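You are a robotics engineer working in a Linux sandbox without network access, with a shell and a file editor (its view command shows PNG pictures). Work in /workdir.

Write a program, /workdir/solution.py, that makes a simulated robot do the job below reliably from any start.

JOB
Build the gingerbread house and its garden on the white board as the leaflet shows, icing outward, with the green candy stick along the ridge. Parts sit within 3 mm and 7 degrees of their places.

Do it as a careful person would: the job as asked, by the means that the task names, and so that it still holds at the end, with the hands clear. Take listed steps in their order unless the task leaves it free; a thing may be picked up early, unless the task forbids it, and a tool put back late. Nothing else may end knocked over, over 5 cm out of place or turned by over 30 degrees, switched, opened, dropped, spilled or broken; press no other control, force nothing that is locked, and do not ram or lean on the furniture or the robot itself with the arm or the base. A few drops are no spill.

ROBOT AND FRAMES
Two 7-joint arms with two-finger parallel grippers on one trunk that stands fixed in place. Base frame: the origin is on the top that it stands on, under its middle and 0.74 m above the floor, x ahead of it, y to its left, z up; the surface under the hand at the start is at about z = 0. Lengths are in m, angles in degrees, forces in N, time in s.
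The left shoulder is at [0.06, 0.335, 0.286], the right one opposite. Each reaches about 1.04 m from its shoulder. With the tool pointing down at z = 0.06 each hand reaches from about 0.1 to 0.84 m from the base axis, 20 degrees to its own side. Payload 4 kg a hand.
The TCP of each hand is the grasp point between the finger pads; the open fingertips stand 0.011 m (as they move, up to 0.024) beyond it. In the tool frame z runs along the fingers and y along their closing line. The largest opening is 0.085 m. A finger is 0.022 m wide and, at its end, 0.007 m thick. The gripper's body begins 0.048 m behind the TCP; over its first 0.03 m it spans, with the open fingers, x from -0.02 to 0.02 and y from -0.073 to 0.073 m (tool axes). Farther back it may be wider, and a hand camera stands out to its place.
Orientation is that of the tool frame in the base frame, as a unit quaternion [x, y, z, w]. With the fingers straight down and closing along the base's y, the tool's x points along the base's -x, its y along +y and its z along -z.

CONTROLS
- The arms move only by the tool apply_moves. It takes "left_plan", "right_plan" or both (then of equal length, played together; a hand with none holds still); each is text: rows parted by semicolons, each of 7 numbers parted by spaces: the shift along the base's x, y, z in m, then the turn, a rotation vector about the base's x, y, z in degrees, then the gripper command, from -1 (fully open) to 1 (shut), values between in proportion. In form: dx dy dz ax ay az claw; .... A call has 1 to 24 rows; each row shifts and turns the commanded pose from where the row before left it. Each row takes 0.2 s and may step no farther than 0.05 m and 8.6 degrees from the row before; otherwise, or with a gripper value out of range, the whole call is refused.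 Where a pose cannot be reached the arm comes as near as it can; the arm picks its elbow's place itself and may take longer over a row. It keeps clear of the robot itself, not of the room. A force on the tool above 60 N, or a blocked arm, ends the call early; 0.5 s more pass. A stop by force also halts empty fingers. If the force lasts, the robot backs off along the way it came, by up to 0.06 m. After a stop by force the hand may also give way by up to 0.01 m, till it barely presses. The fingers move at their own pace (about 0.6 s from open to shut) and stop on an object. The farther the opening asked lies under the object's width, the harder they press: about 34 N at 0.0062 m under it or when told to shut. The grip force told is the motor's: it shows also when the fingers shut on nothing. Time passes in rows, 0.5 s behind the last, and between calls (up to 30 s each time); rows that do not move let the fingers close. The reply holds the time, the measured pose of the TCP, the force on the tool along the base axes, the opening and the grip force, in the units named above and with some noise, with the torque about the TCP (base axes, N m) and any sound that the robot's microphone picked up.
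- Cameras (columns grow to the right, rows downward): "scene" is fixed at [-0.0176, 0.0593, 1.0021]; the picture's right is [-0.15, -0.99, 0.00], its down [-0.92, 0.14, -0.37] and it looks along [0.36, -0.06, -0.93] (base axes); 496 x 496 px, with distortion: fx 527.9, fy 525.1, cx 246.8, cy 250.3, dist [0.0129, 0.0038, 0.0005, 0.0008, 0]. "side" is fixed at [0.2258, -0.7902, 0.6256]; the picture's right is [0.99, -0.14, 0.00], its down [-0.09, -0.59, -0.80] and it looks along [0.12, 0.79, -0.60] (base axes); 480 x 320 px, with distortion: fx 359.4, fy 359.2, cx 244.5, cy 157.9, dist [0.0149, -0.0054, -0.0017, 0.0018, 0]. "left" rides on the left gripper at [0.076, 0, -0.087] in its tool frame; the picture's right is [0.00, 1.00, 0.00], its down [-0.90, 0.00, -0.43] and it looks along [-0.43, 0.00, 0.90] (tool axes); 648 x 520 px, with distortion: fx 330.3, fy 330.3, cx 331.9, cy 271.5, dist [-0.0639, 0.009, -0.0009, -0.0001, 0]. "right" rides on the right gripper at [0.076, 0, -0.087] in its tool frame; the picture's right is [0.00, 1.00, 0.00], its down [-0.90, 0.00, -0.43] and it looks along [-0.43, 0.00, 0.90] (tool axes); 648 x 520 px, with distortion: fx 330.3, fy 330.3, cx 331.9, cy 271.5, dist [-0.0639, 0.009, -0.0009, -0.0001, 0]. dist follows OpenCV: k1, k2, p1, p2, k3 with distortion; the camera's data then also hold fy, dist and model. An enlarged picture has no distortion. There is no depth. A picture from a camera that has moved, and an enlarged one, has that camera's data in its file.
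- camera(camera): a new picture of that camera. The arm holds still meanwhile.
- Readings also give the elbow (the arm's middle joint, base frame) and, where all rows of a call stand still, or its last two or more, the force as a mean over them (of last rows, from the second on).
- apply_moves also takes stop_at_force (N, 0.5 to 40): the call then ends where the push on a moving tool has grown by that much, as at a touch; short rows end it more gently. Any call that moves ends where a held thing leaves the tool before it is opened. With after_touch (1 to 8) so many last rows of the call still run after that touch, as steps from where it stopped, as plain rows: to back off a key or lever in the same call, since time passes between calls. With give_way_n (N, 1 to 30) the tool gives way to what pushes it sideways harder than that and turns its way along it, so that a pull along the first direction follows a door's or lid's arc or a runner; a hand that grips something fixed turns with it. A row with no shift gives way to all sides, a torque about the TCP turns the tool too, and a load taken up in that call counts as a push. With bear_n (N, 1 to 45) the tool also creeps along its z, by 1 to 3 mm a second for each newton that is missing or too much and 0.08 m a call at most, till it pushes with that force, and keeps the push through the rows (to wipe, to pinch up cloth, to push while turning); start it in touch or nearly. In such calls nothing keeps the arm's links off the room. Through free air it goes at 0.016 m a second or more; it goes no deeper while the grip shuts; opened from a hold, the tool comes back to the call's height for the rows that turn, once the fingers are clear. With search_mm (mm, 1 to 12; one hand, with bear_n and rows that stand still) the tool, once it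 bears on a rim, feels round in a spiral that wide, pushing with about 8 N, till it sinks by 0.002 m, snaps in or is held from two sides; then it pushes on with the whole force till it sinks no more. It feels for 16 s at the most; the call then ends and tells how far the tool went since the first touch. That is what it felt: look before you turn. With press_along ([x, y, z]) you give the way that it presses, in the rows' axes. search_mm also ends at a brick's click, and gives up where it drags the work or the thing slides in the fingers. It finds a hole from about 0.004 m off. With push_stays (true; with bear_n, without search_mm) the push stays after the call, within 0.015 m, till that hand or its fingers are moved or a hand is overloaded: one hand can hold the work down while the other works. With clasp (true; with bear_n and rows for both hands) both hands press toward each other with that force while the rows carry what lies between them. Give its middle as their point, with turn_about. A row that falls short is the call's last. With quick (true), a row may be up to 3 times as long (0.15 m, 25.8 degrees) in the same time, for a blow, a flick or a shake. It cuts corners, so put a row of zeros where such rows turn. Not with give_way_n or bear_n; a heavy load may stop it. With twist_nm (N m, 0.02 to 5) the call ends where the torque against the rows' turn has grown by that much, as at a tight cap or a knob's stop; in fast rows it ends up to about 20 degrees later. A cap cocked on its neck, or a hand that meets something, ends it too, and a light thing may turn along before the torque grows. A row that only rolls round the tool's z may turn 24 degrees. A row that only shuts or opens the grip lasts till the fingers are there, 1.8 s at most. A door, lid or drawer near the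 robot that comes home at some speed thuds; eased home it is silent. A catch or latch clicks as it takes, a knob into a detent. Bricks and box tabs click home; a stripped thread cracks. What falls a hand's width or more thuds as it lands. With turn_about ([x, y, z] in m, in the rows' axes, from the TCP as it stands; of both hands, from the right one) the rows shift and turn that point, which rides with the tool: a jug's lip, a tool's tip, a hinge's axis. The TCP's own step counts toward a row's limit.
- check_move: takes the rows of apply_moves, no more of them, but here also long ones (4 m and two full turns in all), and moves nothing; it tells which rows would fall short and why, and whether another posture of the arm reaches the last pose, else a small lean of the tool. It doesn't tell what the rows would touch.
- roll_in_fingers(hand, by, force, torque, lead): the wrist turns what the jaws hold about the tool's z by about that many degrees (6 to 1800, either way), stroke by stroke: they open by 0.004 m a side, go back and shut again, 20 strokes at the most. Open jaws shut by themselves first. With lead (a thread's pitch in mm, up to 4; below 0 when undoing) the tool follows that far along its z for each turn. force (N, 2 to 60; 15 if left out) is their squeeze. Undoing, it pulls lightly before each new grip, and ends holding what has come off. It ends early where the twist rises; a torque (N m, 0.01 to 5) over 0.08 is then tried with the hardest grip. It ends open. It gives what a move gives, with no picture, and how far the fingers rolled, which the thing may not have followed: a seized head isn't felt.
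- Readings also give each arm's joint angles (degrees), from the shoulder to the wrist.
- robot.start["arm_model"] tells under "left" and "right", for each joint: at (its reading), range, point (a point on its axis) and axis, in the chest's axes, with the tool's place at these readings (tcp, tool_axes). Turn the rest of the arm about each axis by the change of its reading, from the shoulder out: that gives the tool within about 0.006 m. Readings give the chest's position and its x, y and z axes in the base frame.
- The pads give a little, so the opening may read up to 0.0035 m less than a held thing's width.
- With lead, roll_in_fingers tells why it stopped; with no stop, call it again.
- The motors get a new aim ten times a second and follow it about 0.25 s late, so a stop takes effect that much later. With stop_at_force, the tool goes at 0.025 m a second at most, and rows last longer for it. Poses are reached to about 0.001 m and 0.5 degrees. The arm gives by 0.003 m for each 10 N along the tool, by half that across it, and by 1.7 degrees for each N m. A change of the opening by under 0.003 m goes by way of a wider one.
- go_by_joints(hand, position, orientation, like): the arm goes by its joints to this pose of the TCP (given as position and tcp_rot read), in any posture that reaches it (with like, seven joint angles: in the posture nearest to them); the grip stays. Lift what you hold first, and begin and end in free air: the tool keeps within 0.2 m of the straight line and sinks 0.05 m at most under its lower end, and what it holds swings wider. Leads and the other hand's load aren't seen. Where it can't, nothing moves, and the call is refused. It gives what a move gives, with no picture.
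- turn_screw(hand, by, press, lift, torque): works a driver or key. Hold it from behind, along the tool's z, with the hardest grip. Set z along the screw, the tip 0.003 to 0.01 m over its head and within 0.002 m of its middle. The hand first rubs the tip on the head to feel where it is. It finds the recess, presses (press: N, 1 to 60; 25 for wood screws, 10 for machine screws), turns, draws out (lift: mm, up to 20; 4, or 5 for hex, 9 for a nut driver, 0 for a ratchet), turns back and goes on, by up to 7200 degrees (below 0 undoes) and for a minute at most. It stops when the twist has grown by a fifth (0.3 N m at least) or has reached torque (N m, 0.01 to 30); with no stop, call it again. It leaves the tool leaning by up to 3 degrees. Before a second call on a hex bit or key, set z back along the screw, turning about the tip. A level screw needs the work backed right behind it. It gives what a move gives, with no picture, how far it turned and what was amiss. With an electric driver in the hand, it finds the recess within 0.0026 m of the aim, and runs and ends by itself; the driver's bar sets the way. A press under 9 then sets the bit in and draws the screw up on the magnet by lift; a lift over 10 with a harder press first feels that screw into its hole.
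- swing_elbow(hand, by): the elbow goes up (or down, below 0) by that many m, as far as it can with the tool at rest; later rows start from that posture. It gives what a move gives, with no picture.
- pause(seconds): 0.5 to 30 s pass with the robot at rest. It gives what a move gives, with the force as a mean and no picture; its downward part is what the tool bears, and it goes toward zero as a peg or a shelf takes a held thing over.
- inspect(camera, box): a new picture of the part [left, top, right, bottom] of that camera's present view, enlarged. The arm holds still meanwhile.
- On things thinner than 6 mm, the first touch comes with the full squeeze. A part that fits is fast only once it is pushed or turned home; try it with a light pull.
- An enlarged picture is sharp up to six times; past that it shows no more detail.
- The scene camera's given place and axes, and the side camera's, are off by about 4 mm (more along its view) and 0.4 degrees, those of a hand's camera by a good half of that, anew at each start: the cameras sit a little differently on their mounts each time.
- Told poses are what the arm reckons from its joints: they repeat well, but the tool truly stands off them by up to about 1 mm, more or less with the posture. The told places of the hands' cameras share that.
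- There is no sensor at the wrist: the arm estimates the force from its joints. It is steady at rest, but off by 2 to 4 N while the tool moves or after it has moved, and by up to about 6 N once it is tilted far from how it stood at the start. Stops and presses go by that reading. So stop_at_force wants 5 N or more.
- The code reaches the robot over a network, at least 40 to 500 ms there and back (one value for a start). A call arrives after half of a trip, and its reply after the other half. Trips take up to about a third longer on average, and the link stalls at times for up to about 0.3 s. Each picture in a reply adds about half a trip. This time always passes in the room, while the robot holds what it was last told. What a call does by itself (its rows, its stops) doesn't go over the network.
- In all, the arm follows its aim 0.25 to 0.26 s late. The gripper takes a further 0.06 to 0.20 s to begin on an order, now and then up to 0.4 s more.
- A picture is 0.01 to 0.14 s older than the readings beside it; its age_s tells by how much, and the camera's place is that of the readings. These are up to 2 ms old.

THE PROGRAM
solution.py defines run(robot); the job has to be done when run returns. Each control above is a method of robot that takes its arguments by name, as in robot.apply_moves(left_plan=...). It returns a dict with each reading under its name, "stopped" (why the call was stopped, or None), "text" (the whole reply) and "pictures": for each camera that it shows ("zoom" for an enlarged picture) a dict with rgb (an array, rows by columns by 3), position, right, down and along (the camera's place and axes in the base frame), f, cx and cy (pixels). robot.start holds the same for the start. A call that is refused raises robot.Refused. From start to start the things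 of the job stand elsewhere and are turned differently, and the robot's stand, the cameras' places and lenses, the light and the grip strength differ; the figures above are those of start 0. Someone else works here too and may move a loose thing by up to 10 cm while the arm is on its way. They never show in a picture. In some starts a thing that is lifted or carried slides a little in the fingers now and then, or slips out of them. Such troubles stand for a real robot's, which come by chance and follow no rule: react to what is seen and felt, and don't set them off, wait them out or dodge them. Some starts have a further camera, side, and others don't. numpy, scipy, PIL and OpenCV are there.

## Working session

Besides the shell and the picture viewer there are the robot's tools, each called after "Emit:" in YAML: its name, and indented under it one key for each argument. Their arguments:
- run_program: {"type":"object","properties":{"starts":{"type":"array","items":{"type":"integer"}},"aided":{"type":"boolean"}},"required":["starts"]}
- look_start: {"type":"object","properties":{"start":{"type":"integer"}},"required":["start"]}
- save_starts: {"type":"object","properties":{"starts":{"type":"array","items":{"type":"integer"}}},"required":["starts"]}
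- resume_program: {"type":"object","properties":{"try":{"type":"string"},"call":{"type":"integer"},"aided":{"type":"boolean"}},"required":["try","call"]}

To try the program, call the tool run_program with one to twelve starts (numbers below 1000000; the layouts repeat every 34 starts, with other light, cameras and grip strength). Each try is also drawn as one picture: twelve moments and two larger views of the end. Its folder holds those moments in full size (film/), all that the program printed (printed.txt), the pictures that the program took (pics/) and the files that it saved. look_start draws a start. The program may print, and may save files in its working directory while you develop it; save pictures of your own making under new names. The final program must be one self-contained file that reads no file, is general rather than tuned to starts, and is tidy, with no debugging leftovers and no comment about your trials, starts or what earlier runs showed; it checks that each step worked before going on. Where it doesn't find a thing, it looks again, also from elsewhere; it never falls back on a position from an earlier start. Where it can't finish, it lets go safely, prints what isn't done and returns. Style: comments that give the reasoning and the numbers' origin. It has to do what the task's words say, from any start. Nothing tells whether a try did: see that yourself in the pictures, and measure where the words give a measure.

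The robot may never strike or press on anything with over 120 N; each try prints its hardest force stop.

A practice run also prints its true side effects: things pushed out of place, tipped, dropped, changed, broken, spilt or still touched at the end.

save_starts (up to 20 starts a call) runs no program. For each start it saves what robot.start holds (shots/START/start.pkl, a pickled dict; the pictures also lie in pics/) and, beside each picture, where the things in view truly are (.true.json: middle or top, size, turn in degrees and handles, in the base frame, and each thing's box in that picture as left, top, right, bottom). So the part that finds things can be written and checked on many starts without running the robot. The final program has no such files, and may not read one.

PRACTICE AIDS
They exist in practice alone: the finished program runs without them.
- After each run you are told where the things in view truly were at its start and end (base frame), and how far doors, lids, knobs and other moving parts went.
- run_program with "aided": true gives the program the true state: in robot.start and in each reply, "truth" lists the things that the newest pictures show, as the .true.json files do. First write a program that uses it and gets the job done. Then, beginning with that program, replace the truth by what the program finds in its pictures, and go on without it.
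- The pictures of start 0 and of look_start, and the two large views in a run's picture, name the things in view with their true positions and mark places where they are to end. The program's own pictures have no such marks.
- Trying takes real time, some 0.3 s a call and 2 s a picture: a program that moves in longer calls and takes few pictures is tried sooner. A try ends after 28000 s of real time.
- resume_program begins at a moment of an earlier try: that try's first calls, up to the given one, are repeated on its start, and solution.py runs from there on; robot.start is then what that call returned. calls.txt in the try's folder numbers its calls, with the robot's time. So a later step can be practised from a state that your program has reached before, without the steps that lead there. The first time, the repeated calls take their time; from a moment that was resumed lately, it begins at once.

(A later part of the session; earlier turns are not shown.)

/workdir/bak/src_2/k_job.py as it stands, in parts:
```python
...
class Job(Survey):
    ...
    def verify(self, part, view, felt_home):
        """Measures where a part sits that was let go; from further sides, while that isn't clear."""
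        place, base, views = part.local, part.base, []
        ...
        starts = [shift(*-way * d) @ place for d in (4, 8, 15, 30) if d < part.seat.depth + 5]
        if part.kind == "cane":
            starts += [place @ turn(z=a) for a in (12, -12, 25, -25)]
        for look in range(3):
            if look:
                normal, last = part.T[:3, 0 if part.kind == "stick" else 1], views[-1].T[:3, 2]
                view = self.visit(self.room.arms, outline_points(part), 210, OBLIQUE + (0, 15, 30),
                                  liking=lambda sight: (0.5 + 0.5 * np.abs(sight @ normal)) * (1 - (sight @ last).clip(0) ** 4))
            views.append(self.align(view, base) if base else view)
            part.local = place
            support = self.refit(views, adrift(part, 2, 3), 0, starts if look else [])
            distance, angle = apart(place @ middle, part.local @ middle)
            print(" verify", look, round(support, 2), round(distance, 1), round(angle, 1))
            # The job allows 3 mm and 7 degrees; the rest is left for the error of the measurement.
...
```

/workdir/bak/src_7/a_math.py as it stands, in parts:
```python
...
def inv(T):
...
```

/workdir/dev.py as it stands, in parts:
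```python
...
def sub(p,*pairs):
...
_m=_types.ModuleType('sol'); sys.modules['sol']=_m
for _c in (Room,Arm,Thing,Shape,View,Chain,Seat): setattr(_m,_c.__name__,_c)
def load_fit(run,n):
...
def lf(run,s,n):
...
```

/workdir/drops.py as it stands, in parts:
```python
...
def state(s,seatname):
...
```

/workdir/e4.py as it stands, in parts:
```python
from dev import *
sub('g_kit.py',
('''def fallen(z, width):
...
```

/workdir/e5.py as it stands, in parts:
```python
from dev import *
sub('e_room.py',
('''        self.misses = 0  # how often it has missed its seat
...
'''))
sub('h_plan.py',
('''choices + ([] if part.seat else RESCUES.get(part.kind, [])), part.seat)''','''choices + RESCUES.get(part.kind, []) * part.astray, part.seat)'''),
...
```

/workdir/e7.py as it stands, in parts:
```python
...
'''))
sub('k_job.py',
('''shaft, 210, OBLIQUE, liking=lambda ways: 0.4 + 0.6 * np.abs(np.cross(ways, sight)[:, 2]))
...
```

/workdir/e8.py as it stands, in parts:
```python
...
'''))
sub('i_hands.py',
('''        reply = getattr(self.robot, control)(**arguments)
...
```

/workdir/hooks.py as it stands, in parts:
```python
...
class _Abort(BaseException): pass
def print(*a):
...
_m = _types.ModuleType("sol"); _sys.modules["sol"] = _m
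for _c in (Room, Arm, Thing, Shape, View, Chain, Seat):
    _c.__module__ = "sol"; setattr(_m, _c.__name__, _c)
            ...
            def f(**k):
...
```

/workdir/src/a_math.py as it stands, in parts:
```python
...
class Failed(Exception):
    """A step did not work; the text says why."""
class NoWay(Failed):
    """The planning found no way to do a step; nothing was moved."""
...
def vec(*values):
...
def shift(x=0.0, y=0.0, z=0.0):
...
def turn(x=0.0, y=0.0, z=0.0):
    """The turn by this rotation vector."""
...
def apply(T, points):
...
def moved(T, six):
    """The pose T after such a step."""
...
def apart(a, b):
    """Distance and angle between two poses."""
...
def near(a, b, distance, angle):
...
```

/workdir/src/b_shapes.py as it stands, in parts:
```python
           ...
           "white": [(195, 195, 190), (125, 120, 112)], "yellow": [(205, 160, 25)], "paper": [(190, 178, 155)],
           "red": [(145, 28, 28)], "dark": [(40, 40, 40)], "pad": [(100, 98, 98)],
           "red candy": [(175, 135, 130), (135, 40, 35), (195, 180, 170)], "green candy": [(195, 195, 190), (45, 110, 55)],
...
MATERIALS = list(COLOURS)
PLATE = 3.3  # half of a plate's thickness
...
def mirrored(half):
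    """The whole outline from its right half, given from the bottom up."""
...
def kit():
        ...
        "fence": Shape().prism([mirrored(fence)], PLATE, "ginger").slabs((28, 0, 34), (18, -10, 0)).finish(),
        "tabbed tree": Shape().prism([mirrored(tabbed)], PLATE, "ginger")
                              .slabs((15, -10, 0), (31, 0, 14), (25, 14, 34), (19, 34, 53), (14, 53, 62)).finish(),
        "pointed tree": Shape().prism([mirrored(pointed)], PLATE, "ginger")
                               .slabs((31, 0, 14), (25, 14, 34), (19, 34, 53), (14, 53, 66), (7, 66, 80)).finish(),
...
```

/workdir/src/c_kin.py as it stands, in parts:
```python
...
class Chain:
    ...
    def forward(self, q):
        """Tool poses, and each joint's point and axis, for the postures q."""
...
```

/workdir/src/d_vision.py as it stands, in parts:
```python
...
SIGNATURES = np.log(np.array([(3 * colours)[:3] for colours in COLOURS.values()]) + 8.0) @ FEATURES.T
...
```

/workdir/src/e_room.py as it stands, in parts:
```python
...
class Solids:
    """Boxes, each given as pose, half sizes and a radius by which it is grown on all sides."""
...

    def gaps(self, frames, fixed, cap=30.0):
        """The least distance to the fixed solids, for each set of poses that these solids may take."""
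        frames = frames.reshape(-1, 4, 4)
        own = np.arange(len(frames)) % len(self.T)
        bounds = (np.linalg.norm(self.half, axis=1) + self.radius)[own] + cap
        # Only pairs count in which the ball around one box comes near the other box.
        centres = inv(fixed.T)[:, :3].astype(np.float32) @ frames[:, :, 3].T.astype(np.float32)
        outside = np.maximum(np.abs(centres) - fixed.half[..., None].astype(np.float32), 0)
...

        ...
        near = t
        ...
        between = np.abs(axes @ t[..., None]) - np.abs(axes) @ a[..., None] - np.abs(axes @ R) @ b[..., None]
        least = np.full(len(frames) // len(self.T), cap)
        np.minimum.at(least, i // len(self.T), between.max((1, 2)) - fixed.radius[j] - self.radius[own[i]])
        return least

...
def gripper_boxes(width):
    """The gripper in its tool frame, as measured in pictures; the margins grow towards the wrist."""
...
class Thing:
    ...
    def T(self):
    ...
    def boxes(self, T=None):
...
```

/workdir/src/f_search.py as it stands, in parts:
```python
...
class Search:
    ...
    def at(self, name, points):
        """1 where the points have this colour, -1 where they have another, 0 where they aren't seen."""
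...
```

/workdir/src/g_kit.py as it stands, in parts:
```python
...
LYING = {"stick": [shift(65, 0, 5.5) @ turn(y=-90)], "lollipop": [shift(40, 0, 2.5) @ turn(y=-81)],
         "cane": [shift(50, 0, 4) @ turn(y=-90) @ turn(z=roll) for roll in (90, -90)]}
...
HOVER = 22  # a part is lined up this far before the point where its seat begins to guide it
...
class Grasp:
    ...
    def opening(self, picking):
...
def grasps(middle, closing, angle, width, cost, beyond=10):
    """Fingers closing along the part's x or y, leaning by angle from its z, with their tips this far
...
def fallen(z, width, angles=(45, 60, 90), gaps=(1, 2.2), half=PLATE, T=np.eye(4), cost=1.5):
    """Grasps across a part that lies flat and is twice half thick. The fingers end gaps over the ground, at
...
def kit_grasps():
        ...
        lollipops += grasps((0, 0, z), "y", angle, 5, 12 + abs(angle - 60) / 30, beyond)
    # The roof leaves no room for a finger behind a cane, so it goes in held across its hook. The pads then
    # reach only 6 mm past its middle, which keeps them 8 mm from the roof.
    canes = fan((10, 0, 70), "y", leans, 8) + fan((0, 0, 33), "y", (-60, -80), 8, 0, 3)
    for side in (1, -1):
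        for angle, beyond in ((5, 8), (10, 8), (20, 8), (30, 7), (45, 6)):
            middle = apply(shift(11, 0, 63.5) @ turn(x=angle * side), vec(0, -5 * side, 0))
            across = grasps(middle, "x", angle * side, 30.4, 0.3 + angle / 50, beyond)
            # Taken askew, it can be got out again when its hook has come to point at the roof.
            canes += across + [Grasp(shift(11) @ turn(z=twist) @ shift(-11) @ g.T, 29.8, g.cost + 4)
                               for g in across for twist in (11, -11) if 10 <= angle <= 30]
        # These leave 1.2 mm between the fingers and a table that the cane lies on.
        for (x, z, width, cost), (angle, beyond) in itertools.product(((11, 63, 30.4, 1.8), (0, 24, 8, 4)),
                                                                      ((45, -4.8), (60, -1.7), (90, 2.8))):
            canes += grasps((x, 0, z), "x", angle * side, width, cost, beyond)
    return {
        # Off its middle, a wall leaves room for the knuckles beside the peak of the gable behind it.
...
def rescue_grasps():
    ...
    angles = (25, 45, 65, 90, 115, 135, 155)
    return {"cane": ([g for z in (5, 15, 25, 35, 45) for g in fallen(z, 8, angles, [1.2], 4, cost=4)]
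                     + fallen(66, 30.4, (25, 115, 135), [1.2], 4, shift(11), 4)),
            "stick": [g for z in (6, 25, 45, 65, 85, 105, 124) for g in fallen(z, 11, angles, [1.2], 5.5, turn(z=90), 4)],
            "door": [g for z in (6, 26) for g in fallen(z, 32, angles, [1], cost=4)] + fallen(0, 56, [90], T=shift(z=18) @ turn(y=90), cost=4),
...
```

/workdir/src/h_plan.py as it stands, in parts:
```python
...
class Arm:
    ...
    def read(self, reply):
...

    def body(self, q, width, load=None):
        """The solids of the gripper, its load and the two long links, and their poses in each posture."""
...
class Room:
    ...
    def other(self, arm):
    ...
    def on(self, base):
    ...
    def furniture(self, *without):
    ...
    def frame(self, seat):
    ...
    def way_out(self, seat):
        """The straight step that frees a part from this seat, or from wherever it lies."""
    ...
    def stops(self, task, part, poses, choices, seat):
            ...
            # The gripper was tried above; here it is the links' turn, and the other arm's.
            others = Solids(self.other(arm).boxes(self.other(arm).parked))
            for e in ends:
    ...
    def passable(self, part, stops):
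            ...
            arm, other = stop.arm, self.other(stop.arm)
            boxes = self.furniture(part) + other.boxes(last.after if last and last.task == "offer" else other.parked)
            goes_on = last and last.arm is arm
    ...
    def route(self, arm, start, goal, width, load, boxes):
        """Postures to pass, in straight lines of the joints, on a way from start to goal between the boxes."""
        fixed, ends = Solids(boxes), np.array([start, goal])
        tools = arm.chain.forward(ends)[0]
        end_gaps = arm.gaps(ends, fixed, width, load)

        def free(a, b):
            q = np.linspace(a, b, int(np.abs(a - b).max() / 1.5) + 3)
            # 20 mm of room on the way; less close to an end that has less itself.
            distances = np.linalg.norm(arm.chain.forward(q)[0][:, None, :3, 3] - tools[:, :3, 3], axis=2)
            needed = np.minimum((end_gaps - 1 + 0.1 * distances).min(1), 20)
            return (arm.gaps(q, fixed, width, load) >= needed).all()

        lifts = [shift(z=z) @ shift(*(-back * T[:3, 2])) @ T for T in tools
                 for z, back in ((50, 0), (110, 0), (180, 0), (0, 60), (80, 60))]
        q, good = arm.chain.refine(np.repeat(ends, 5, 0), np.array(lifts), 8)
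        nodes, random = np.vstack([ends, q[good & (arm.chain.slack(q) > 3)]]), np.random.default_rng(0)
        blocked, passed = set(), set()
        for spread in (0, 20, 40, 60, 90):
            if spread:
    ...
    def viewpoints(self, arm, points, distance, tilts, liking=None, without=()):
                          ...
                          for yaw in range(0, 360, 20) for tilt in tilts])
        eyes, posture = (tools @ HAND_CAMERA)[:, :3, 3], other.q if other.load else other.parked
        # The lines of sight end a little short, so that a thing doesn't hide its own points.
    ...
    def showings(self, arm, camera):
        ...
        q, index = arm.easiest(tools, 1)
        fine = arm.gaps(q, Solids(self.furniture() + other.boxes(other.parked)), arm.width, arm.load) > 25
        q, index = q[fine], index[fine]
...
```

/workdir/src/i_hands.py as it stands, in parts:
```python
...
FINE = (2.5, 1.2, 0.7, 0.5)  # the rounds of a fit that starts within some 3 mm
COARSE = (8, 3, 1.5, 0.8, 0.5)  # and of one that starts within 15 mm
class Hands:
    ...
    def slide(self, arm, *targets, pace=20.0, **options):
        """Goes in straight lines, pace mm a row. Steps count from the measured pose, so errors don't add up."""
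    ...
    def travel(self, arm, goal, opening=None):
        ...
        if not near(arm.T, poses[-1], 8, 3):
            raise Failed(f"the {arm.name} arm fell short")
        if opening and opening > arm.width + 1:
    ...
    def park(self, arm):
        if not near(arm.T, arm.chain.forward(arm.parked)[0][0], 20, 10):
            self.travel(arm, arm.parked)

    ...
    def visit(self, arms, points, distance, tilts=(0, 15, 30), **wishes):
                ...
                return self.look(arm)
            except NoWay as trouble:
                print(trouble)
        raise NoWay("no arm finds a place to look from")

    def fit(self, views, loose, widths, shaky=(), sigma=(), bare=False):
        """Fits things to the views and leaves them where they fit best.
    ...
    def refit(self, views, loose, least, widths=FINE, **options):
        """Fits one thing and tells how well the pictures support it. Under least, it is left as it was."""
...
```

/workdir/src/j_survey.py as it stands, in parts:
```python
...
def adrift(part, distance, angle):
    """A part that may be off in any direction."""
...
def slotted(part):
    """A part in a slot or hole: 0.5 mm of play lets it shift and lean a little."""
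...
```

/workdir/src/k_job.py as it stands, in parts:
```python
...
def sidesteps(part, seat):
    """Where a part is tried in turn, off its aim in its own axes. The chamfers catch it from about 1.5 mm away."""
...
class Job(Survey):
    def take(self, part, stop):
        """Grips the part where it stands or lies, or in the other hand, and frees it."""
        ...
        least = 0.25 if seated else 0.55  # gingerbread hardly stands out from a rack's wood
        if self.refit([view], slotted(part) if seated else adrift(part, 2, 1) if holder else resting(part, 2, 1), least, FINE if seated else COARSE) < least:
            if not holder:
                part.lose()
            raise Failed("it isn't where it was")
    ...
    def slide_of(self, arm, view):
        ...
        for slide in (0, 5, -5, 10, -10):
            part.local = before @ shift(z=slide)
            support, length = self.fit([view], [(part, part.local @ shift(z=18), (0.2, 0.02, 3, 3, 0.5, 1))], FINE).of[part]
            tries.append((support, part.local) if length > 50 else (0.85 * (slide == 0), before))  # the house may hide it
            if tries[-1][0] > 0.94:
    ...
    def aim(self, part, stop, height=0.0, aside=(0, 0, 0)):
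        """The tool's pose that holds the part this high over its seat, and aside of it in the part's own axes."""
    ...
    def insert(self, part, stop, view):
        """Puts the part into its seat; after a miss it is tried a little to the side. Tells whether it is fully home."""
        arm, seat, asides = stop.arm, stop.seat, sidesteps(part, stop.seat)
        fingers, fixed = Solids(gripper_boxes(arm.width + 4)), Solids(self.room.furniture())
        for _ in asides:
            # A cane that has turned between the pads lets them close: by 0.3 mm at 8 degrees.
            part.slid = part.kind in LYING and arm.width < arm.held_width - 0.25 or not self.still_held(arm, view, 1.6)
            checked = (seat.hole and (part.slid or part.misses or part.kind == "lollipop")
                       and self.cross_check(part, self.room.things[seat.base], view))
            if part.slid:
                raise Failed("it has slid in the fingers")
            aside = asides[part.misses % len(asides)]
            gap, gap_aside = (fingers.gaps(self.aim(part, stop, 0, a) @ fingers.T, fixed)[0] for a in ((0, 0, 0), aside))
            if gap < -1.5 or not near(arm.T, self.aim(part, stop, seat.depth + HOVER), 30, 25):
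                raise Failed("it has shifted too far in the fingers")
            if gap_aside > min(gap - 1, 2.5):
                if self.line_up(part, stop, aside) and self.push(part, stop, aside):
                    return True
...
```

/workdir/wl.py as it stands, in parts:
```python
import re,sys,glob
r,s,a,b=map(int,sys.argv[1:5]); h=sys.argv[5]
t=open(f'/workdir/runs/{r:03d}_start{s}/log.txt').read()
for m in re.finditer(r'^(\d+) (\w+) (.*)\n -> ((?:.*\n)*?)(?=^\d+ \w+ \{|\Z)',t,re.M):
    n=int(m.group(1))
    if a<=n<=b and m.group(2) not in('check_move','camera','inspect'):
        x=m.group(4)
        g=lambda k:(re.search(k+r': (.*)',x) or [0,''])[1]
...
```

```bash
cd /workdir && export OMP_NUM_THREADS=1; awk '$1>=370 && $1<=396' runs/039_start107/out.txt | cut -c1-150; python wl.py 039 107 377 396 left;  python wl.py 039 107 377 396 right | head -8; python ov.py 2 39:107:153:0 39:107:153:1; grep -n "def finger_tip" -A26 src/b_shapes.py
```

```text
 375   771 f143   refit small rack 1.0 1030 [ 0.6  0.6 -0.3  0.   0.1 -0.1]
 375   771 f144   refit small rack 1.0 1030 [ 0.1  0.  -0.  -0.   0.1  0. ]
 375   771 f145   refit cane 1.0 187 [ 0.  -0.2  0.   0.1  0.1  0.1]
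 377   777 f145  at [-0.5 -0.1 -0.5 -0.  -0.1  0.1]
 378   779 f145  grip 30.4 24.4 30.0 18.8
 384   796 f146   refit board 1.0 539 [ 2.7 -0.7 -0.1  0.  -0.1 -0. ]
 384   796 f147   refit board 1.0 542 [-0.  -0.  -0.2 -0.  -0.   0. ]
 389   805 f148   refit board 1.0 395 [-3.6  1.9  2.1  0.1  0.1 -0.1]
 389   805 f149   refit board 1.0 397 [ 0.   0.2  0.  -0.   0.1 -0.1]
 392   815 f150   refit cane 0.78 281 [-0.3 -1.9 -0.7  1.6 -1.  -4.8]
 392   815 f151   refit cane 0.89 280 [ -1.   -1.6  -0.3   0.9  -2.5 -11.9]
 392   815 f152   refit cane 0.89 279 [-0.2  0.3  0.1 -0.7 -0.4 -3.4]
 392   815 f153   refit cane 0.9 279 [-0.1 -0.2  0.1  0.1 -0.  -0.1]
 392   815 f153  crossed [ -1.3  -1.6  -0.1   0.2  -3.1 -15.4]
 392   815 f153 !! right cane: it has shifted too far in the fingers
 396   824 f153 !! right cane: it slipped out of the fingers
377 apply_ 776.8 [0.0133, 0.6051, 0.45] 0.036 0.2 []
378 apply_ 778.7 [0.0133, 0.6051, 0.45] 0.036 0.0 []
379 apply_ 781.2 [0.0132, 0.6051, 0.45] 0.036 0.0 []
381 apply_ 788.6 [0.0132, 0.6051, 0.45] 0.036 0.1 []
382 apply_ 794.3 [0.0133, 0.6051, 0.45] 0.036 0.1 []
383 apply_ 795.6 [0.0132, 0.6051, 0.45] 0.036 0.0 []
386 apply_ 803.6 [0.3541, 0.0688, 0.2805] 0.036 0.1 []
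387 apply_ 805.3 [0.286, 0.0037, 0.2617] 0.036 0.0 []
391 apply_ 813.1 [0.1293, 0.626, 0.4202] 0.036 0.1 []
392 apply_ 815.0 [0.0124, 0.606, 0.4504] 0.036 0.2 []
394 apply_ 818.4 [0.0124, 0.6061, 0.4502] 0.036 0.1 []
396 apply_ 823.8 [0.0126, 0.606, 0.4503] 0.036 0.0 ['stopped in row 21 (right hand): the held thing left the tool; the comm']
377 apply_ 776.8 [0.3937, -0.4279, 0.0833] 0.0415 0.0 []
378 apply_ 778.7 [0.3937, -0.4279, 0.0832] 0.03 18.8 []
379 apply_ 781.2 [0.3936, -0.4277, 0.1233] 0.03 19.2 []
381 apply_ 788.6 [0.3279, -0.2681, 0.1416] 0.0293 16.5 []
382 apply_ 794.3 [0.2948, -0.1611, 0.1488] 0.0293 16.1 []
383 apply_ 795.6 [0.3023, -0.1278, 0.1205] 0.0293 16.7 []
386 apply_ 803.6 [0.3021, -0.1281, 0.1208] 0.0293 16.5 []
387 apply_ 805.3 [0.3021, -0.1281, 0.1208] 0.0293 16.5 []
194:def finger_tip(width):
195-    """How far the fingertips stand beyond the TCP: each finger swings on a link 57.1 mm long."""
196-    return np.sqrt(57.1 ** 2 - (width / 2 - 5) ** 2) - 32.5
197-
198-
199-def finger_links(width):
200-    """The inner and the outer link of the finger on the +y side: a frame with z along it, length and half width."""
201-    inner, tip = width / 2, finger_tip(width)
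202-    elbow = (np.interp(width, (0, 25, 85), (55, 58, 61)), np.interp(width, (0, 25, 85), (-60, -66, -85)))
203-    for a, b, half in (((inner + 8.2, tip - 43), (13.2, -75), 19), ((inner + 25, tip - 49), elbow, 7.5)):
204-        y, z = np.subtract(b, a)
205-        yield shift(0, *a) @ turn(x=np.degrees(np.arctan2(-y, z))), np.hypot(y, z), half
206-
207-
208-def finger_pads(width):
209-    shape, tip = Shape(), finger_tip(width)
210-    outline = mirrored([(11, tip - 37.5)] + arc(6, tip - 5, 5, 0, 90, 4))
211-    for side in (1, -1):
212-        shape.prism([outline], 0.5, "dark", shift(y=side * (width / 2 + 0.5)))
213-        shape.prism([outline], 2.8, "pad", shift(y=side * (width / 2 + 3.81)))
214-    return shape.finish()
215-
216-
217-def finger_bodies(width):
218-    """What else of the gripper its own camera sees; drawn a little large, since it only hides things."""
219-    shape, inner, tip = Shape(), width / 2, finger_tip(width)
220-    for side in (np.eye(4), turn(z=180)):
```

View /workdir/m.png

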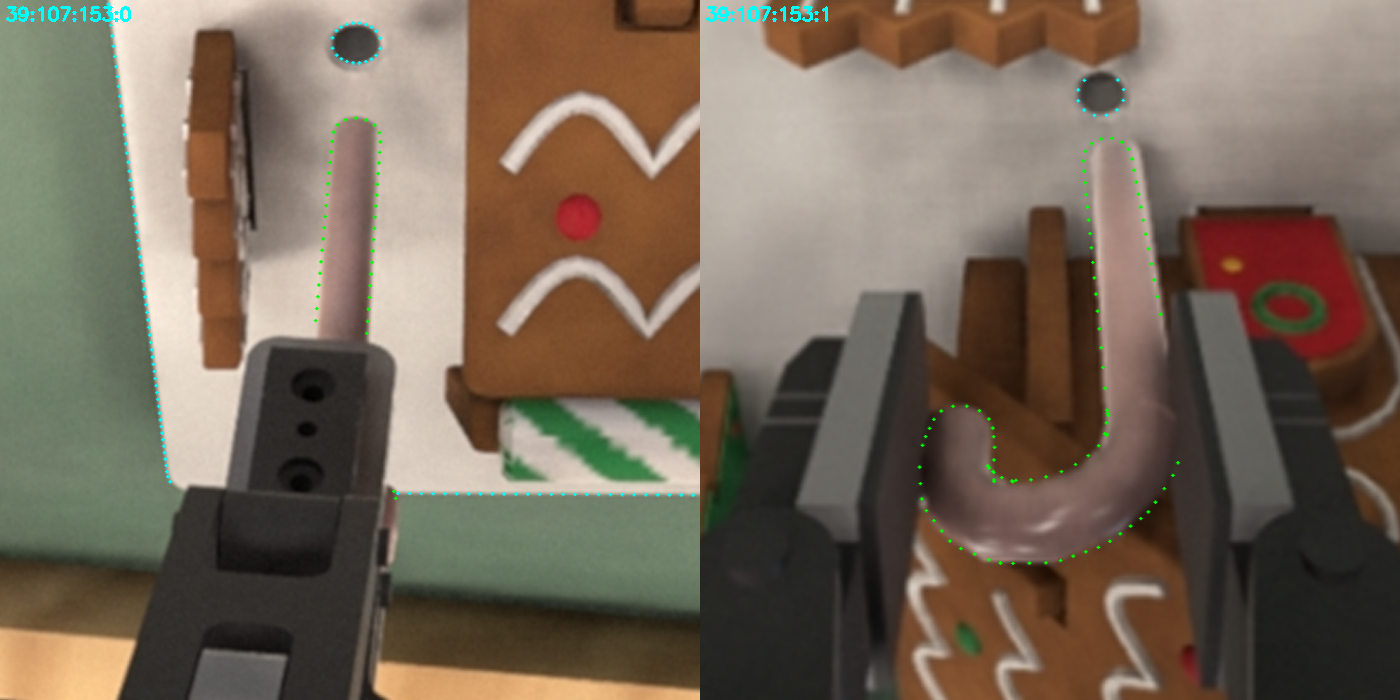

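```bash
cd /workdir && export OMP_NUM_THREADS=1; cp -r src bak/src_11; cat > ed1.py <<'E'
from dev import sub
sub('e_room.py',
('''    def gaps(self, frames, fixed, cap=30.0):
        """The least distance to the fixed solids, for each set of poses that these solids may take."""
''','''    def gaps(self, frames, fixed, cap=30.0):
        """The least distance to the fixed solids, for each set of poses that these solids may take."""
        return self.distances(frames, fixed, cap).min(1)

    def distances(self, frames, fixed, cap=30.0):
        """The same for each one of the fixed solids."""
'''),
('''        least = np.full(len(frames) // len(self.T), cap)
        np.minimum.at(least, i // len(self.T), between''','''        least = np.full((len(frames) // len(self.T), len(fixed.T)), cap)
        np.minimum.at(least, (i // len(self.T), j), between'''))
sub('h_plan.py',
('''        fixed, ends = Solids(boxes), np.array([start, goal])
        tools = arm.chain.forward(ends)[0]
        end_gaps = arm.gaps(ends, fixed, width, load)

        def free(a, b):
            q = np.linspace(a, b, int(np.abs(a - b).max() / 1.5) + 3)
            # 20 mm of room on the way; less close to an end that has less itself.
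            distances = np.linalg.norm(arm.chain.forward(q)[0][:, None, :3, 3] - tools[:, :3, 3], axis=2)
            needed = np.minimum((end_gaps - 1 + 0.1 * distances).min(1), 20)
            return (arm.gaps(q, fixed, width, load) >= needed).all()
''','''        fixed, ends = Solids(boxes), np.array([start, goal])
        tools = arm.chain.forward(ends)[0]

        def gaps(q):
            solids, frames = arm.body(q, width, load)
            return solids.distances(frames, fixed)

        # 20 mm of room on the way; less close to an end that has less itself. Under 4 mm, that only goes for
        # the very boxes which are so near to it.
        end_gaps = gaps(ends)
        end_gaps = np.minimum(end_gaps, np.maximum(end_gaps.min(1, keepdims=True), 4))

        def free(a, b):
            q = np.linspace(a, b, int(np.abs(a - b).max() / 1.5) + 3)
            distances = np.linalg.norm(arm.chain.forward(q)[0][:, None, :3, 3] - tools[:, :3, 3], axis=2)
            return (gaps(q) >= np.minimum((end_gaps - 1 + 0.1 * distances[..., None]).min(1), 20)).all()
'''),
('''    def body(self, q, width, load=None):''','''    def is_parked(self):
        return near(self.T, self.chain.forward(self.parked)[0][0], 20, 10)

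    def resting(self):
        """Its posture while the other arm works. The robot picks the elbow's place itself, so that is read if it can be."""
        return self.q if self.is_parked() else self.parked

    def body(self, q, width, load=None):'''),
("others = Solids(self.other(arm).boxes(self.other(arm).parked))","others = Solids(self.other(arm).boxes(self.other(arm).resting()))"),
('''other.boxes(last.after if last and last.task == "offer" else other.parked)''','''other.boxes(last.after if last and last.task == "offer" else other.resting())'''),
("other.q if other.load else other.parked","other.q if other.load else other.resting()"),
("Solids(self.furniture() + other.boxes(other.parked))","Solids(self.furniture() + other.boxes(other.resting()))"))
sub('i_hands.py',
("        if not near(arm.T, arm.chain.forward(arm.parked)[0][0], 20, 10):\n","        if not arm.is_parked():\n"),
('''raise Failed(f"the {arm.name} arm fell short")''','''raise FellShort(f"the {arm.name} arm fell short")'''),
("            except NoWay as trouble:\n                print(trouble)\n        raise NoWay(\"no arm finds","            except (NoWay, FellShort) as trouble:\n                print(trouble)\n        raise NoWay(\"no arm finds"))
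sub('b_shapes.py',
('''"red": [(145, 28, 28)],''','''"tree": [(130, 76, 38), (53, 115, 57)], "red": [(145, 28, 28)],'''),
('''[mirrored(tabbed)], PLATE, "ginger")''','''[mirrored(tabbed)], PLATE, "tree")'''),
('''[mirrored(pointed)], PLATE, "ginger")''','''[mirrored(pointed)], PLATE, "tree")'''))
E
python ed1.py; grep -n "class Failed" -B2 -A10 src/a_math.py; sed -n 95,180p src/f_search.py; awk '$1>=457 && $1<=464' runs/039_start343/out.txt | cut -c1-150; grep -A22 "^46[23] " runs/039_start343/log.txt | grep -v "^left\|chest" | cut -c1-260
```

```text
11-
12-
13:class Failed(Exception):
14-    """A step did not work; the text says why."""
15-
16-
17-class NoWay(Failed):
18-    """The planning found no way to do a step; nothing was moved."""
19-
20-
21-# ---------------------------------------------------------------- poses (4 x 4, mm and degrees)
22-
23-def vec(*values):


def probes_for(thing, parts):
    """What a thing looks like to the search, with the parts that stand on it."""
    if thing.kind == "leaflet":
        inner, ring = rectangle_probes(210, 148.5, turn(x=60) @ shift(y=148.5), 0)
        return [(inner, "white", 1.0), (ring, "white", -0.7)]
    top = shift(z=REST_HEIGHT[thing.kind])
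    inner, ring = rectangle_probes(*thing.shape.corners.max(0)[:2], top, -10)
    colour = "brown" if thing.kind != "board" else "white or brown" if parts else "white"
    probes = [(inner, colour, 1.0), (ring, colour, -0.7)]
    plates = [apply(top @ p.local, p.shape.middle + 0.8 * (p.shape.corners[::7] - p.shape.middle))
              for p in parts if p.kind in ("wall", "door gable", "window gable", "roof", "door", "fence")]
    return probes + [(np.concatenate(plates), "ginger", 0.6)] if plates else probes


class Strays:
    """What a picture shows in place of the bare table, board or racks: the patches of another hue."""

    def __init__(self, search, bodies):
        self.view = view = search.view
        nearness, _, material = render(view, [(shape, inv(view.T) @ T) for shape, T in bodies])
        pixels = np.indices(material.shape)[::-1].transpose(1, 2, 0)
        # The sides of board and racks are shaded and tinted by the table; only their tops count.
        top = (nearness == 0) | (view.T[2, 3] + view.rays(pixels)[..., 2] / nearness.clip(1e-6) > 19)
        known = search.known * view.on_table(pixels) * top
        disc = cv2.getStructuringElement(cv2.MORPH_ELLIPSE, (max(round(2 * view.f / view.T[2, 3]), 1) * 2 + 1,) * 2)
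        seen, strange = np.zeros_like(known), np.zeros_like(known)
        for name in ("table", "board", "wood"):
            # The drawing is true to 2 mm. Most of each is as drawn, so the picture itself tells its hue.
            bare = cv2.erode(known * (material == MATERIALS.index(name)), disc) > 0
            if bare.any():
                seen[bare] = 1
                strange[bare] = np.linalg.norm(search.hues[bare] - np.median(search.hues[bare], 0), axis=1) > 0.16
        strange = cv2.morphologyEx(strange, cv2.MORPH_CLOSE, disc)
        self.outside = cv2.distanceTransform(1 - strange, cv2.DIST_L2, 3)
        self.most = np.where(seen, 10, 2.5)  # where the picture tells nothing, a point counts as a near miss
        patches = cv2.morphologyEx(strange, cv2.MORPH_OPEN, disc)
        self.rims = pixels[cv2.dilate(patches, np.ones((3, 3))) * seen > strange]
        self.patches = cv2.morphologyEx(patches, cv2.MORPH_CLOSE, disc, iterations=3)

    def places(self, shape):
        """Where patches lie that may be the shape, or a piece of it."""
        _, _, stats, middles = cv2.connectedComponentsWithStats(self.patches)
        places = self.view.on_level(middles[1:], 15)
        areas = stats[1:, cv2.CC_STAT_AREA] * (apply(inv(self.view.T), places)[:, 2] / self.view.f) ** 2
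        return places[(areas > 80) & (areas < 4 * shape.radius ** 2)]

    def misfits(self, points, centre, radius):
        """For sets of points on a shape's edges: how far (mm) they lie off the patches near centre, and those off them."""
        view = self.view
        scale = apply(inv(view.T), centre)[2] / view.f
        pixels = view.project(points).astype(np.float32)
        x, y = np.clip(pixels.round(), 0, view.size - 1).astype(int).transpose(2, 0, 1)
        misfits = np.minimum(scale * self.outside[y, x], self.most[y, x]).mean(1)
        rims = self.rims[scale * np.linalg.norm(self.rims - view.project(centre), axis=1) < radius].astype(np.float32)
        if not len(rims):
            return misfits + 5
        squares = ((pixels[:, :, None] - rims[::len(rims) // 30 + 1]) ** 2).sum(3).min(1)
        return misfits + (scale * np.sqrt(squares) - radius / 25).clip(0, 8).mean(1)


def silhouettes(strays, shape, centre):
    """Poses of a shape near centre that match the patches of all these pictures, with their misfits, the best first.

    The poses begin at random; the better ones are varied less and less, each on its own so that they stay diverse.
    """
    random = np.random.default_rng(0)
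    ends = np.cumsum(np.linalg.norm(shape.edges[:, 1] - shape.edges[:, 0], axis=1))
    edges = shape.edges[np.searchsorted(ends, np.linspace(0, ends[-1], 90, endpoint=False))]
    points = edges[:, 0] + random.random((90, 1)) * (edges[:, 1] - edges[:, 0]) - shape.middle
    poses = shift(*centre)[None]
    for keep, tries, spread in ((200, 2000, 8), (120, 8, 0.8), (80, 10, 0.6), (50, 14, 0.4), (30, 20, 0.3),
                                (20, 25, 0.2), (12, 35, 0.12), (12, 35, 0.08), (12, 35, 0.05)):
        poses = np.repeat(poses, tries, 0)
        noise = random.normal(size=(len(poses), 6)) * (np.arange(len(poses)) % tries > 0)[:, None]
        poses[:, :3, :3] = Rotation.from_rotvec(0.4 * spread * noise[:, 3:]).as_matrix() @ poses[:, :3, :3]
        poses[:, :3, 3] += 12 * min(spread, 1) * noise[:, :3]
        placed = points @ poses[:, :3, :3].transpose(0, 2, 1) + poses[:, None, :3, 3]
        lowest = placed[..., 2].min(1)  # it lies on the table, or on something at most 22 mm high
        misfits = (np.mean([s.misfits(placed, centre, shape.radius + 15) for s in strays], 0)
                   + (np.abs(lowest - 11) - 12).clip(0) / 8)
        best = misfits.reshape(-1, tries).argmin(1) + np.arange(0, len(poses), tries) if spread < 1 else np.arange(tries)
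        best = best[misfits[best].argsort()[:keep]]
        poses, misfits = poses[best], misfits[best]
    return misfits, poses @ shift(*-shape.middle)
 457   901 f295  in 2.7 [-0.1 -0.2 -2.7 -0.1  0.2 -0.2]
 457   901 f296  held 0.87 125 1.4 2.8 False
 460   904 f297   refit board 1.0 413 [-0.3  0.7 -0.4  0.1  0.   0. ]
 460   904 f298   refit lollipop 0.76 165 [-0.   0.   0.   0.6 -2.3 -0. ]
 463   915 f298 !! lollipop: the right arm fell short
462 apply_moves {'right_plan': '0.00354 0.00134 0.02310 -0.03574 -0.02895 0.11850 0.29647;0.00302 0.00121 0.03020 -0.04022 -0.02798 0.10060 0.29647;0.00127 0.00060 0.03723 -0.02916 -0.01627 0.04133 0.29647;-0.00137 -0.00047 0.03705 0.00652 0.00820 -0.04726 0.2
 -> clock: 911.1
right_position: [0.4411, 0.129, 0.1715]
right_tcp_rot: [0.175, 0.925, 0.234, 0.242]
right_ft_force: [-0.5, 0.0, 1.7]
right_torque: [0.06, -0.11, 0.09]
right_gripper_width: 0.0301
right_grasp_force: 0.1
right_joint angles: [94.2, 38.9, 54.1, 111.0, 104.6, -15.7, -9.7]
right_elbow: [0.0491, -0.062, 0.6098]
right joints allow a turn about the tool's z of: [170.0, -250.0]
463 apply_moves {'right_plan': '-0.01042 -0.00630 0.00459 -4.64096 -2.85446 1.12827 0.29647;-0.01072 -0.00731 0.00526 -4.49116 -2.50304 1.07688 0.29647;-0.01076 -0.00801 0.00577 -4.31189 -2.19006 1.01744 0.29647;-0.01064 -0.00846 0.00617 -4.12397 -1.92041 0.95
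 -> clock: 915.2
right_position: [0.3782, 0.0813, 0.2073]
right_tcp_rot: [0.042, 0.93, 0.056, 0.362]
right_ft_force: [-0.9, 0.3, -1.0]
right_torque: [0.25, -0.41, -0.02]
right_gripper_width: 0.0301
right_grasp_force: 0.0
right_joint angles: [118.8, 42.8, 70.1, 111.7, 169.9, -24.5, -61.6]
right_elbow: [-0.0712, -0.0708, 0.5901]
right hand out of reach, approached as far as the arm can: row 7 (row 7: the arm would meet the robot's body; short by 0.015 m and 4.0 degrees)
right joints allow a turn about the tool's z of: [0.0, -240.0]
464 check_move {'right_plan': '0.00000 0.00000 0.07000 0.00000 0.00000 0.00000 0.29647'}
```

```bash
cd /workdir && export OMP_NUM_THREADS=1; cat > ed2.py <<'E'
from dev import sub
sub('a_math.py',
('''    """The planning found no way to do a step; nothing was moved."""
''','''    """The planning found no way to do a step; nothing was moved."""


class FellShort(Failed):
    """An arm could not follow its way to the end; nothing was touched."""
'''))
sub('k_job.py',
('''        if self.refit([view], slotted(part) if seated else adrift(part, 2, 1) if holder else resting(part, 2, 1), least, FINE if seated else COARSE) < least:
            if not holder:
''','''        loose = slotted(part) if seated else adrift(part, 2, 1) if holder else resting(part, 2, 1)
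        support = self.refit([view], loose, least, FINE if seated else COARSE)
        if seated and support < 0.6 and part.kind not in LYING:  # a knock leaves a plate leaning in its slot
            support = max(support, self.refit([view], (part, part.local, (0.4, 0.4, 0.1, 6, 0.1, 0.5)), 0.85, COARSE))
        if support < least:
            if not holder:
'''),
('''        arm, seat, asides = stop.arm, stop.seat, sidesteps(part, stop.seat)
        fingers, fixed = Solids(gripper_boxes(arm.width + 4)), Solids(self.room.furniture())
        for _ in asides:
''','''        arm, seat, asides = stop.arm, stop.seat, sidesteps(part, stop.seat)
        if not seat.base:  # on the table, it only has to be set down
            self.slide(arm, self.aim(part, stop), pace=3, stop_at_force=7)
            return False
        fingers, fixed = Solids(gripper_boxes(arm.width + 4)), Solids(self.room.furniture())

        def room_at(aside=(0, 0, 0)):
            return fingers.gaps(self.aim(part, stop, 0, aside) @ fingers.T, fixed)[0]

        for _ in asides:
'''),
('''            aside = asides[part.misses % len(asides)]
            gap, gap_aside = (fingers.gaps(self.aim(part, stop, 0, a) @ fingers.T, fixed)[0] for a in ((0, 0, 0), aside))
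            if gap < -1.5 or not near(arm.T, self.aim(part, stop, seat.depth + HOVER), 30, 25):
                raise Failed("it has shifted too far in the fingers")
            if gap_aside > min(gap - 1, 2.5):
''','''            if part.kind == "cane":
                # One that has turned in the fingers may soon fall. It is safest in its hole, however the hook points.
                options = []
                for twist in range(-24, 25, 3):
                    stop.release = stop.place @ turn(z=twist) @ inv(stop.place)
                    options.append((min(room_at(), 2) - abs(twist) / 30, stop.release))
                stop.release = max(options, key=lambda option: option[0])[1]
            aside = asides[part.misses % len(asides)]
            if room_at() < -1.5 or not near(arm.T, self.aim(part, stop, seat.depth + HOVER), 30, 25):
                raise Failed("it has shifted too far in the fingers")
            if room_at(aside) > min(room_at() - 1, 2.5):
'''),
('''            part.local = before
        raise Failed("it can't be made out in the fingers")''','''            part.local = before
        part.slid, part.false_alarms = False, part.false_alarms + 1  # the seat is tried with the pose as last known
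        raise Failed("it can't be made out in the fingers")'''))
sub('g_kit.py',
('''    # The roof leaves no room for a finger behind a cane, so it goes in held across its hook. The pads then
    # reach only 6 mm past its middle, which keeps them 8 mm from the roof.
''','''    # The roof leaves no room for a finger behind a cane, so it goes in held across its hook. The roof ends 15 mm
    # from its middle. The farther the pads reach past that middle, the more it can turn before it falls out.
'''),
('''        for angle, beyond in ((5, 8), (10, 8), (20, 8), (30, 7), (45, 6)):
            middle = apply(shift(11, 0, 63.5) @ turn(x=angle * side), vec(0, -5 * side, 0))
            across = grasps(middle, "x", angle * side, 30.4, 0.3 + angle / 50, beyond)
''','''        for (angle, beyond), reach in itertools.product(((5, 11), (10, 11), (20, 10), (30, 8), (45, 6)), (9, 6)):
            middle = apply(shift(11, 0, 63.5) @ turn(x=angle * side), vec(0, (reach - 11) * side, 0))
            across = grasps(middle, "x", angle * side, 30.4, 0.3 + angle / 50 + (9 - reach) / 3, beyond)
'''),
('''                               for g in across for twist in (11, -11) if 10 <= angle <= 30]
        # These leave 1.2 mm between the fingers and a table that the cane lies on.
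        for (x, z, width, cost), (angle, beyond) in itertools.product(((11, 63, 30.4, 1.8), (0, 24, 8, 4)),
                                                                      ((45, -4.8), (60, -1.7), (90, 2.8))):
            canes += grasps((x, 0, z), "x", angle * side, width, cost, beyond)
''','''                               for g in across for twist in (11, -11) if 10 <= angle <= 30 and reach == 6]
        # A cane that lies is taken by its shaft, with 1.2 mm between the fingers and the table.
        for angle, beyond in ((45, -4.8), (60, -1.7), (90, 2.8)):
            canes += grasps((0, 0, 24), "x", angle * side, 8, 4, beyond)
'''),
('''    return {"cane": ([g for z in (5, 15, 25, 35, 45) for g in fallen(z, 8, angles, [1.2], 4, cost=4)]
                     + fallen(66, 30.4, (25, 115, 135), [1.2], 4, shift(11), 4)),
''','''    return {"cane": [g for z in (5, 15, 25, 35, 45) for g in fallen(z, 8, angles, [1.2], 4, cost=4)],
'''))
E
python ed2.py; python - <<'E'
import re
s=open('/workdir/hooks.py').read()
s=s.replace("(Room, Arm, Thing, Shape, View, Chain, Seat)","(Room, Arm, Thing, Shape, View, Chain, Seat, Stop, Grasp)")
open('/workdir/hooks.py','w').write(s)
s=open('/workdir/dev.py').read()
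s=s.replace("(Room,Arm,Thing,Shape,View,Chain,Seat)","(Room,Arm,Thing,Shape,View,Chain,Seat,Stop,Grasp)")
open('/workdir/dev.py','w').write(s)
E
cat t61.py; cat t88.py; cat drops.py | head -50
```

```text
from dev import *
from t6 import desc,virtual
def gap(room,part,stop):
    fixed=Solids(room.furniture(part,room.things['board'])[1:]); g=stop.grasp
    outs=np.array([shift(*d)@stop.T@g.T for d in np.linspace(0,room.way_out(stop.seat),10)])
    S=Solids(gripper_boxes(g.width)); a=S.gaps(outs[:,None]@S.T,fixed).min()
    backs=np.array([stop.T@g.T@shift(z=-d) for d in np.linspace(0,60,10)])
    S=Solids(gripper_boxes(g.opening(False))); return min(a,S.gaps(backs[:,None]@S.T,fixed).min())
for s in map(int,sys.argv[1:]):
    room=true_room(s); board=room.things['board']; line=f'{s}:'; t=time.time()
    for step_ in STEPS:
        for seat,ps in room.order(step_):
            ps=[p for p in ps if not p.done]
            if not ps: line+=' none'; continue
            try:
                c,part,stops=room.choose(ps,seat); g=gap(room,part,stops[-1])
                extra=''
                if seat.name=='door': extra='B' if stops[-1].grasp.cost>2 else ''
                if c>5.5 or len(stops)>2 or g<5 and seat.kind in ('cane','fence','lollipop','wall') or extra: line+=f' [{seat.name[:9]} {c:.1f} '+','.join(desc(x) for x in stops[1::2])+f' g{g:.0f}{extra}]'
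                virtual(room,part,seat,stops)
            except Failed as e:
                line+=f' !!{seat.name}'; ps[0].local=seat.poses[0]; ps[0].base=board; ps[0].seat=seat; ps[0].done=True
    print(line,'%.0fs'%(time.time()-t),flush=True)
from dev import *
r,s,n,name=int(sys.argv[1]),int(sys.argv[2]),int(sys.argv[3]),sys.argv[4]
H=ls(r,s,n); room=H.room; seat=SEATS[name]
parts=[p for p in room.parts if p.kind==seat.kind and not p.done]
t=time.time()
try: c,_,st=room.choose(parts,seat); print(c,[(s.task,s.arm.name,s.seat and s.seat.name,s.grasp.width,round(s.grasp.cost,1)) for s in st])
except Failed: print('!!')
print(len(room.dead_ends),time.time()-t)
from dev import *
def settle(room,p,c,rng):
    fixed=Solids([TABLE]+POST+[(T,h,0) for t in room.known() if t is not p for T,h,_ in t.boxes()]); own=Solids(p.boxes(np.eye(4))); com=p.shape.middle if p.kind!='lollipop' else vec(0,0,62)
    R=Rotation.random(random_state=rng.integers(1e9)).as_matrix(); T=pose(R,(c[0],c[1],260))@shift(*-com)
    zs=np.arange(260,0,-2.); P=np.array([shift(z=z-260)@T for z in zs]); g=own.gaps(P[:,None]@own.T,fixed,3.); k=np.argmax(g<0); T=P[max(k-1,0)]
    for it in range(420):
        s=3*0.992**it; n=rng.normal(size=(60,6))*s*(1,1,.7,2,2,2); m=apply(T,com)
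        P=np.tile(np.eye(4),(60,1,1)); P[:,:3,:3]=Rotation.from_rotvec(n[:,3:],degrees=True).as_matrix()@T[:3,:3]; P[:,:3,3]=m+n[:,:3]-P[:,:3,:3]@com
        ok=own.gaps(P[:,None]@own.T,fixed,3.)>=0; e=np.where(ok,n[:,2]+0.25*np.linalg.norm(n[:,:2],axis=1),9)
        if e.min()<0: T=P[e.argmin()]
    return T
def state(s,seatname):
    room=true_room(s); board=room.things['board']
    for g in STEPS:
        for seat in g:
            ps=[p for p in room.parts if p.kind==seat.kind and not p.done]
            if not ps: return None,None,None
            p=ps[0]
            if seat.name==seatname: return room,p,seat
            p.local=seat.poses[0]; p.base=board; p.seat=seat; p.done=True
def dropped(s,seatname,rng):
    room,p,seat=state(s,seatname)
    if not room: return None,None,None
    a,b=apply(p.T,p.shape.middle),apply(room.frame(seat)@seat.poses[0],p.shape.middle)
    T=settle(room,p,a+(b-a)*rng.uniform(.05,.9)+rng.normal(0,25,3),rng)
    p.put(settled(p,T,(0,20,22)) if False else T); p.seat=None
    return room,p,seat
if __name__=='__main__':
    out=[]
    for name in sys.argv[2:]:
        for s in range(20):
            rng=np.random.default_rng(s+len(name)*100); room,p,seat=dropped(s,name,rng)
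            if room: out.append((s,name,p.T))
    pickle.dump(out,open(sys.argv[1],'wb'))
```

```bash
cd /workdir && export OMP_NUM_THREADS=1; (python t61.py $(seq 0 16) > o1.txt 2>&1 &) ; cat > t97.py <<'E'
from dev import *
import builtins
# leaning roof
for n in (698,702):
    H,views,loose,w,rest=lf(39,356,n); part=loose[0][0]
    print(H.refit(views,loose[0],.25), H.refit(views,(part, part.local, (0.4, 0.4, 0.1, 6, 0.1, 0.5)), 0.85, COARSE))
# fingers on tree
for n in (149,154,159):
    H,views,loose,w,rest=lf(39,352,n); print(H.fit(views,[],COARSE,views,(5,5,3,.05,.05,.2)).support())
# tree fits with the new material against the old
tree=MATERIALS.index('tree'); old=SIGNATURES.copy(); old[tree]=SIGNATURES[MATERIALS.index('ginger')]; new=SIGNATURES.copy()
out=[]
for d in sorted(glob.glob('runs/038_start*')):
    s=int(d.split('start')[1])
    ns={int(l.split()[2][1:]) for l in open(d+'/out.txt') if 'refit' in l and 'tree' in l}
    for n in sorted(ns):
        r=[]
        for S in (old,new):
            SIGNATURES[:]=S
            H,views,loose,w,rest=lf(38,s,n); p=loose[0][0]; f=H.fit(views,loose,w); r.append((f.of[p],p.local))
        out.append((r[0][0][0],r[1][0][0],*apart(r[0][1],r[1][1])))
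out=np.array(out); print(len(out),out.min(0),out.mean(0),out.max(0))
E
python t97.py; sleep 100; cat o1.txt
```

```text
  refit roof 0.38 269 [-0.1  0.1 -0.  -0.3 -0.  -0.1]
  refit roof 0.38 269 [-0.1  0.1 -0.   0.1 -0.  -0. ]
0.3772157022581696 0.37720935545711587
  refit roof 0.38 269 [ 0.   0.  -0.   0.4 -0.   0. ]
  refit roof 0.6 162 [ 0.  -0.3 -0.   5.7 -0.   1.5]
0.37927757520672756 0.6038513444032706
(np.float64(0.9999999999999998), np.float64(161.4848771280713))
(np.float64(0.9916092130670218), np.float64(177.0134782882069))
(np.float64(0.9909528361161831), np.float64(161.80295103125667))
49 [0.85 0.8  0.   0.  ] [0.99 0.99 0.   0.01] [1.   1.   0.09 0.38]
0: [door 4.7 lRy30,lRx15 g1] [left roof 2.7 lLy0,lRy15 g17] [left cane 2.0 lRx20 g4] [right can 3.6 lRy30,lRx20 g4] 24s
1: [door 6.4 lRy45,lRx30 g3] [right roo 2.7 lRy0,lRy24 g12] [right can 2.1 lRx30 g5] 12s
2: [left cane 1.4 lLx20 g4] [right can 2.2 lLx10 g2] 12s
3: !!window gable [door 6.3 lRy15,lRx30 g3] !!right roof [left cane 1.7 lRx20 g4] [right can 3.8 lRy30,lRx20 g4] 22s
4: [door 7.1 lLx15,lLx30 g3] [right can 6.3 lRx30,lRy30,lLx30 g5] [left cane 1.6 lLx20 g4] 40s
```

```bash
cd /workdir && export OMP_NUM_THREADS=1; pkill -f t61.py; grep -n "def virtual" -A12 t6.py; cat > t98.py <<'E'
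from dev import *
from drops import state
room,p,seat=state(0,'left cane')
fixed=Solids(room.furniture(p,room.things['board'])[1:]); T=room.frame(seat)@seat.poses[0]
def gap(g):
    outs=np.array([shift(*d)@T@g.T for d in np.linspace(0,room.way_out(seat),10)])
    S=Solids(gripper_boxes(g.width)); a=S.gaps(outs[:,None]@S.T,fixed).min()
    backs=np.array([T@g.T@shift(z=-d) for d in np.linspace(0,60,10)])
    S=Solids(gripper_boxes(g.opening(False))); return min(a,S.gaps(backs[:,None]@S.T,fixed).min())
for angle in (5,10,15,20,25,30,45):
  for beyond in (6,8,11,14):
    row=[]
    for reach in (6,7.5,9):
        best=[]
        for side in (1,-1):
            middle = apply(shift(11, 0, 63.5) @ turn(x=angle * side), vec(0, (reach - 11) * side, 0))
            best.append([gap(g) for g in grasps(middle, "x", angle * side, 30.4, 0, beyond)])
        row.append(np.max(best,0).round(1))
    print(angle,beyond,row)
E
python t98.py
```

```text
4:def virtual(room,part,seat,stops):
5-    part.local=seat.poses[0]; part.base=room.things['board']; part.seat=seat; part.done=True
6-    for a in room.arms: a.q=a.parked.copy()
7-    stops[-1].arm.q=stops[-1].after
8-if __name__=='__main__':
9-  for s in map(int,sys.argv[1:]) if len(sys.argv)>1 else range(34):
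10-    room=true_room(s); board=room.things['board']; line=f'{s}:'; t=time.time()
11-    for step_ in STEPS:
12-        for seat,ps in room.order(step_):
13-            ps=[p for p in ps if not p.done]
14-            if not ps: line+=' none'; continue
15-            t1=time.time()
16-            try:
5 6 [array([2.7, 2.7]), array([1.2, 1.2]), array([-0.3, -0.3])]
5 8 [array([2.5, 2.5]), array([1., 1.]), array([-0.5, -0.5])]
5 11 [array([2.2, 2.2]), array([0.7, 0.7]), array([-0.8, -0.8])]
5 14 [array([2., 2.]), array([0.5, 0.5]), array([-1., -1.])]
10 6 [array([5.4, 5.4]), array([3.9, 3.9]), array([2.5, 2.5])]
10 8 [array([5.1, 5.1]), array([3.6, 3.6]), array([2.1, 2.1])]
10 11 [array([4.6, 4.6]), array([3.1, 3.1]), array([1.6, 1.6])]
10 14 [array([4., 4.]), array([2.6, 2.6]), array([1.1, 1.1])]
15 6 [array([8.2, 7.4]), array([6.8, 6.8]), array([5.3, 5.3])]
15 8 [array([7.7, 6.9]), array([6.3, 6.3]), array([4.8, 4.8])]
15 11 [array([7. , 6.1]), array([5.5, 5.5]), array([4.1, 4.1])]
15 14 [array([6.2, 5.4]), array([4.7, 4.7]), array([3.3, 3.3])]
20 6 [array([ 8.3, -2.4]), array([ 6.9, -0.9]), array([5.5, 0.6])]
20 8 [array([ 7.7, -2.7]), array([ 6.2, -1.3]), array([4.8, 0.2])]
20 11 [array([ 6.6, -3.3]), array([ 5.2, -1.8]), array([ 3.8, -0.3])]
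20 14 [array([ 5.6, -3.8]), array([ 4.2, -2.3]), array([ 2.8, -0.8])]
25 6 [array([  8.3, -11.6]), array([  6.9, -10.1]), array([ 5.6, -8.6])]
25 8 [array([  7.4, -11.7]), array([  6.1, -10.3]), array([ 4.7, -8.8])]
25 11 [array([  6.2, -12. ]), array([  4.8, -10.5]), array([ 3.5, -9. ])]
25 14 [array([  4.9, -12.3]), array([  3.6, -10.8]), array([ 2.2, -9.3])]
30 6 [array([  8.3, -20. ]), array([  7. , -18.5]), array([  5.7, -17. ])]
30 8 [array([  7.3, -20. ]), array([  6. , -18.5]), array([  4.7, -17. ])]
30 11 [array([  5.8, -20. ]), array([  4.5, -18.5]), array([  3.2, -17. ])]
30 14 [array([  4.3, -20. ]), array([  3. , -18.6]), array([  1.7, -17.1])]
45 6 [array([-43.8, -35.3]), array([-43.4, -35.1]), array([-42. , -34.8])]
45 8 [array([-44.9, -35.5]), array([-43.4, -35.4]), array([-42. , -35.2])]
45 11 [array([-44.6, -35.5]), array([-43.4, -35.5]), array([-42. , -35.5])]
45 14 [array([-44.9, -35.5]), array([-43.4, -35.5]), array([-42. , -35.5])]
```

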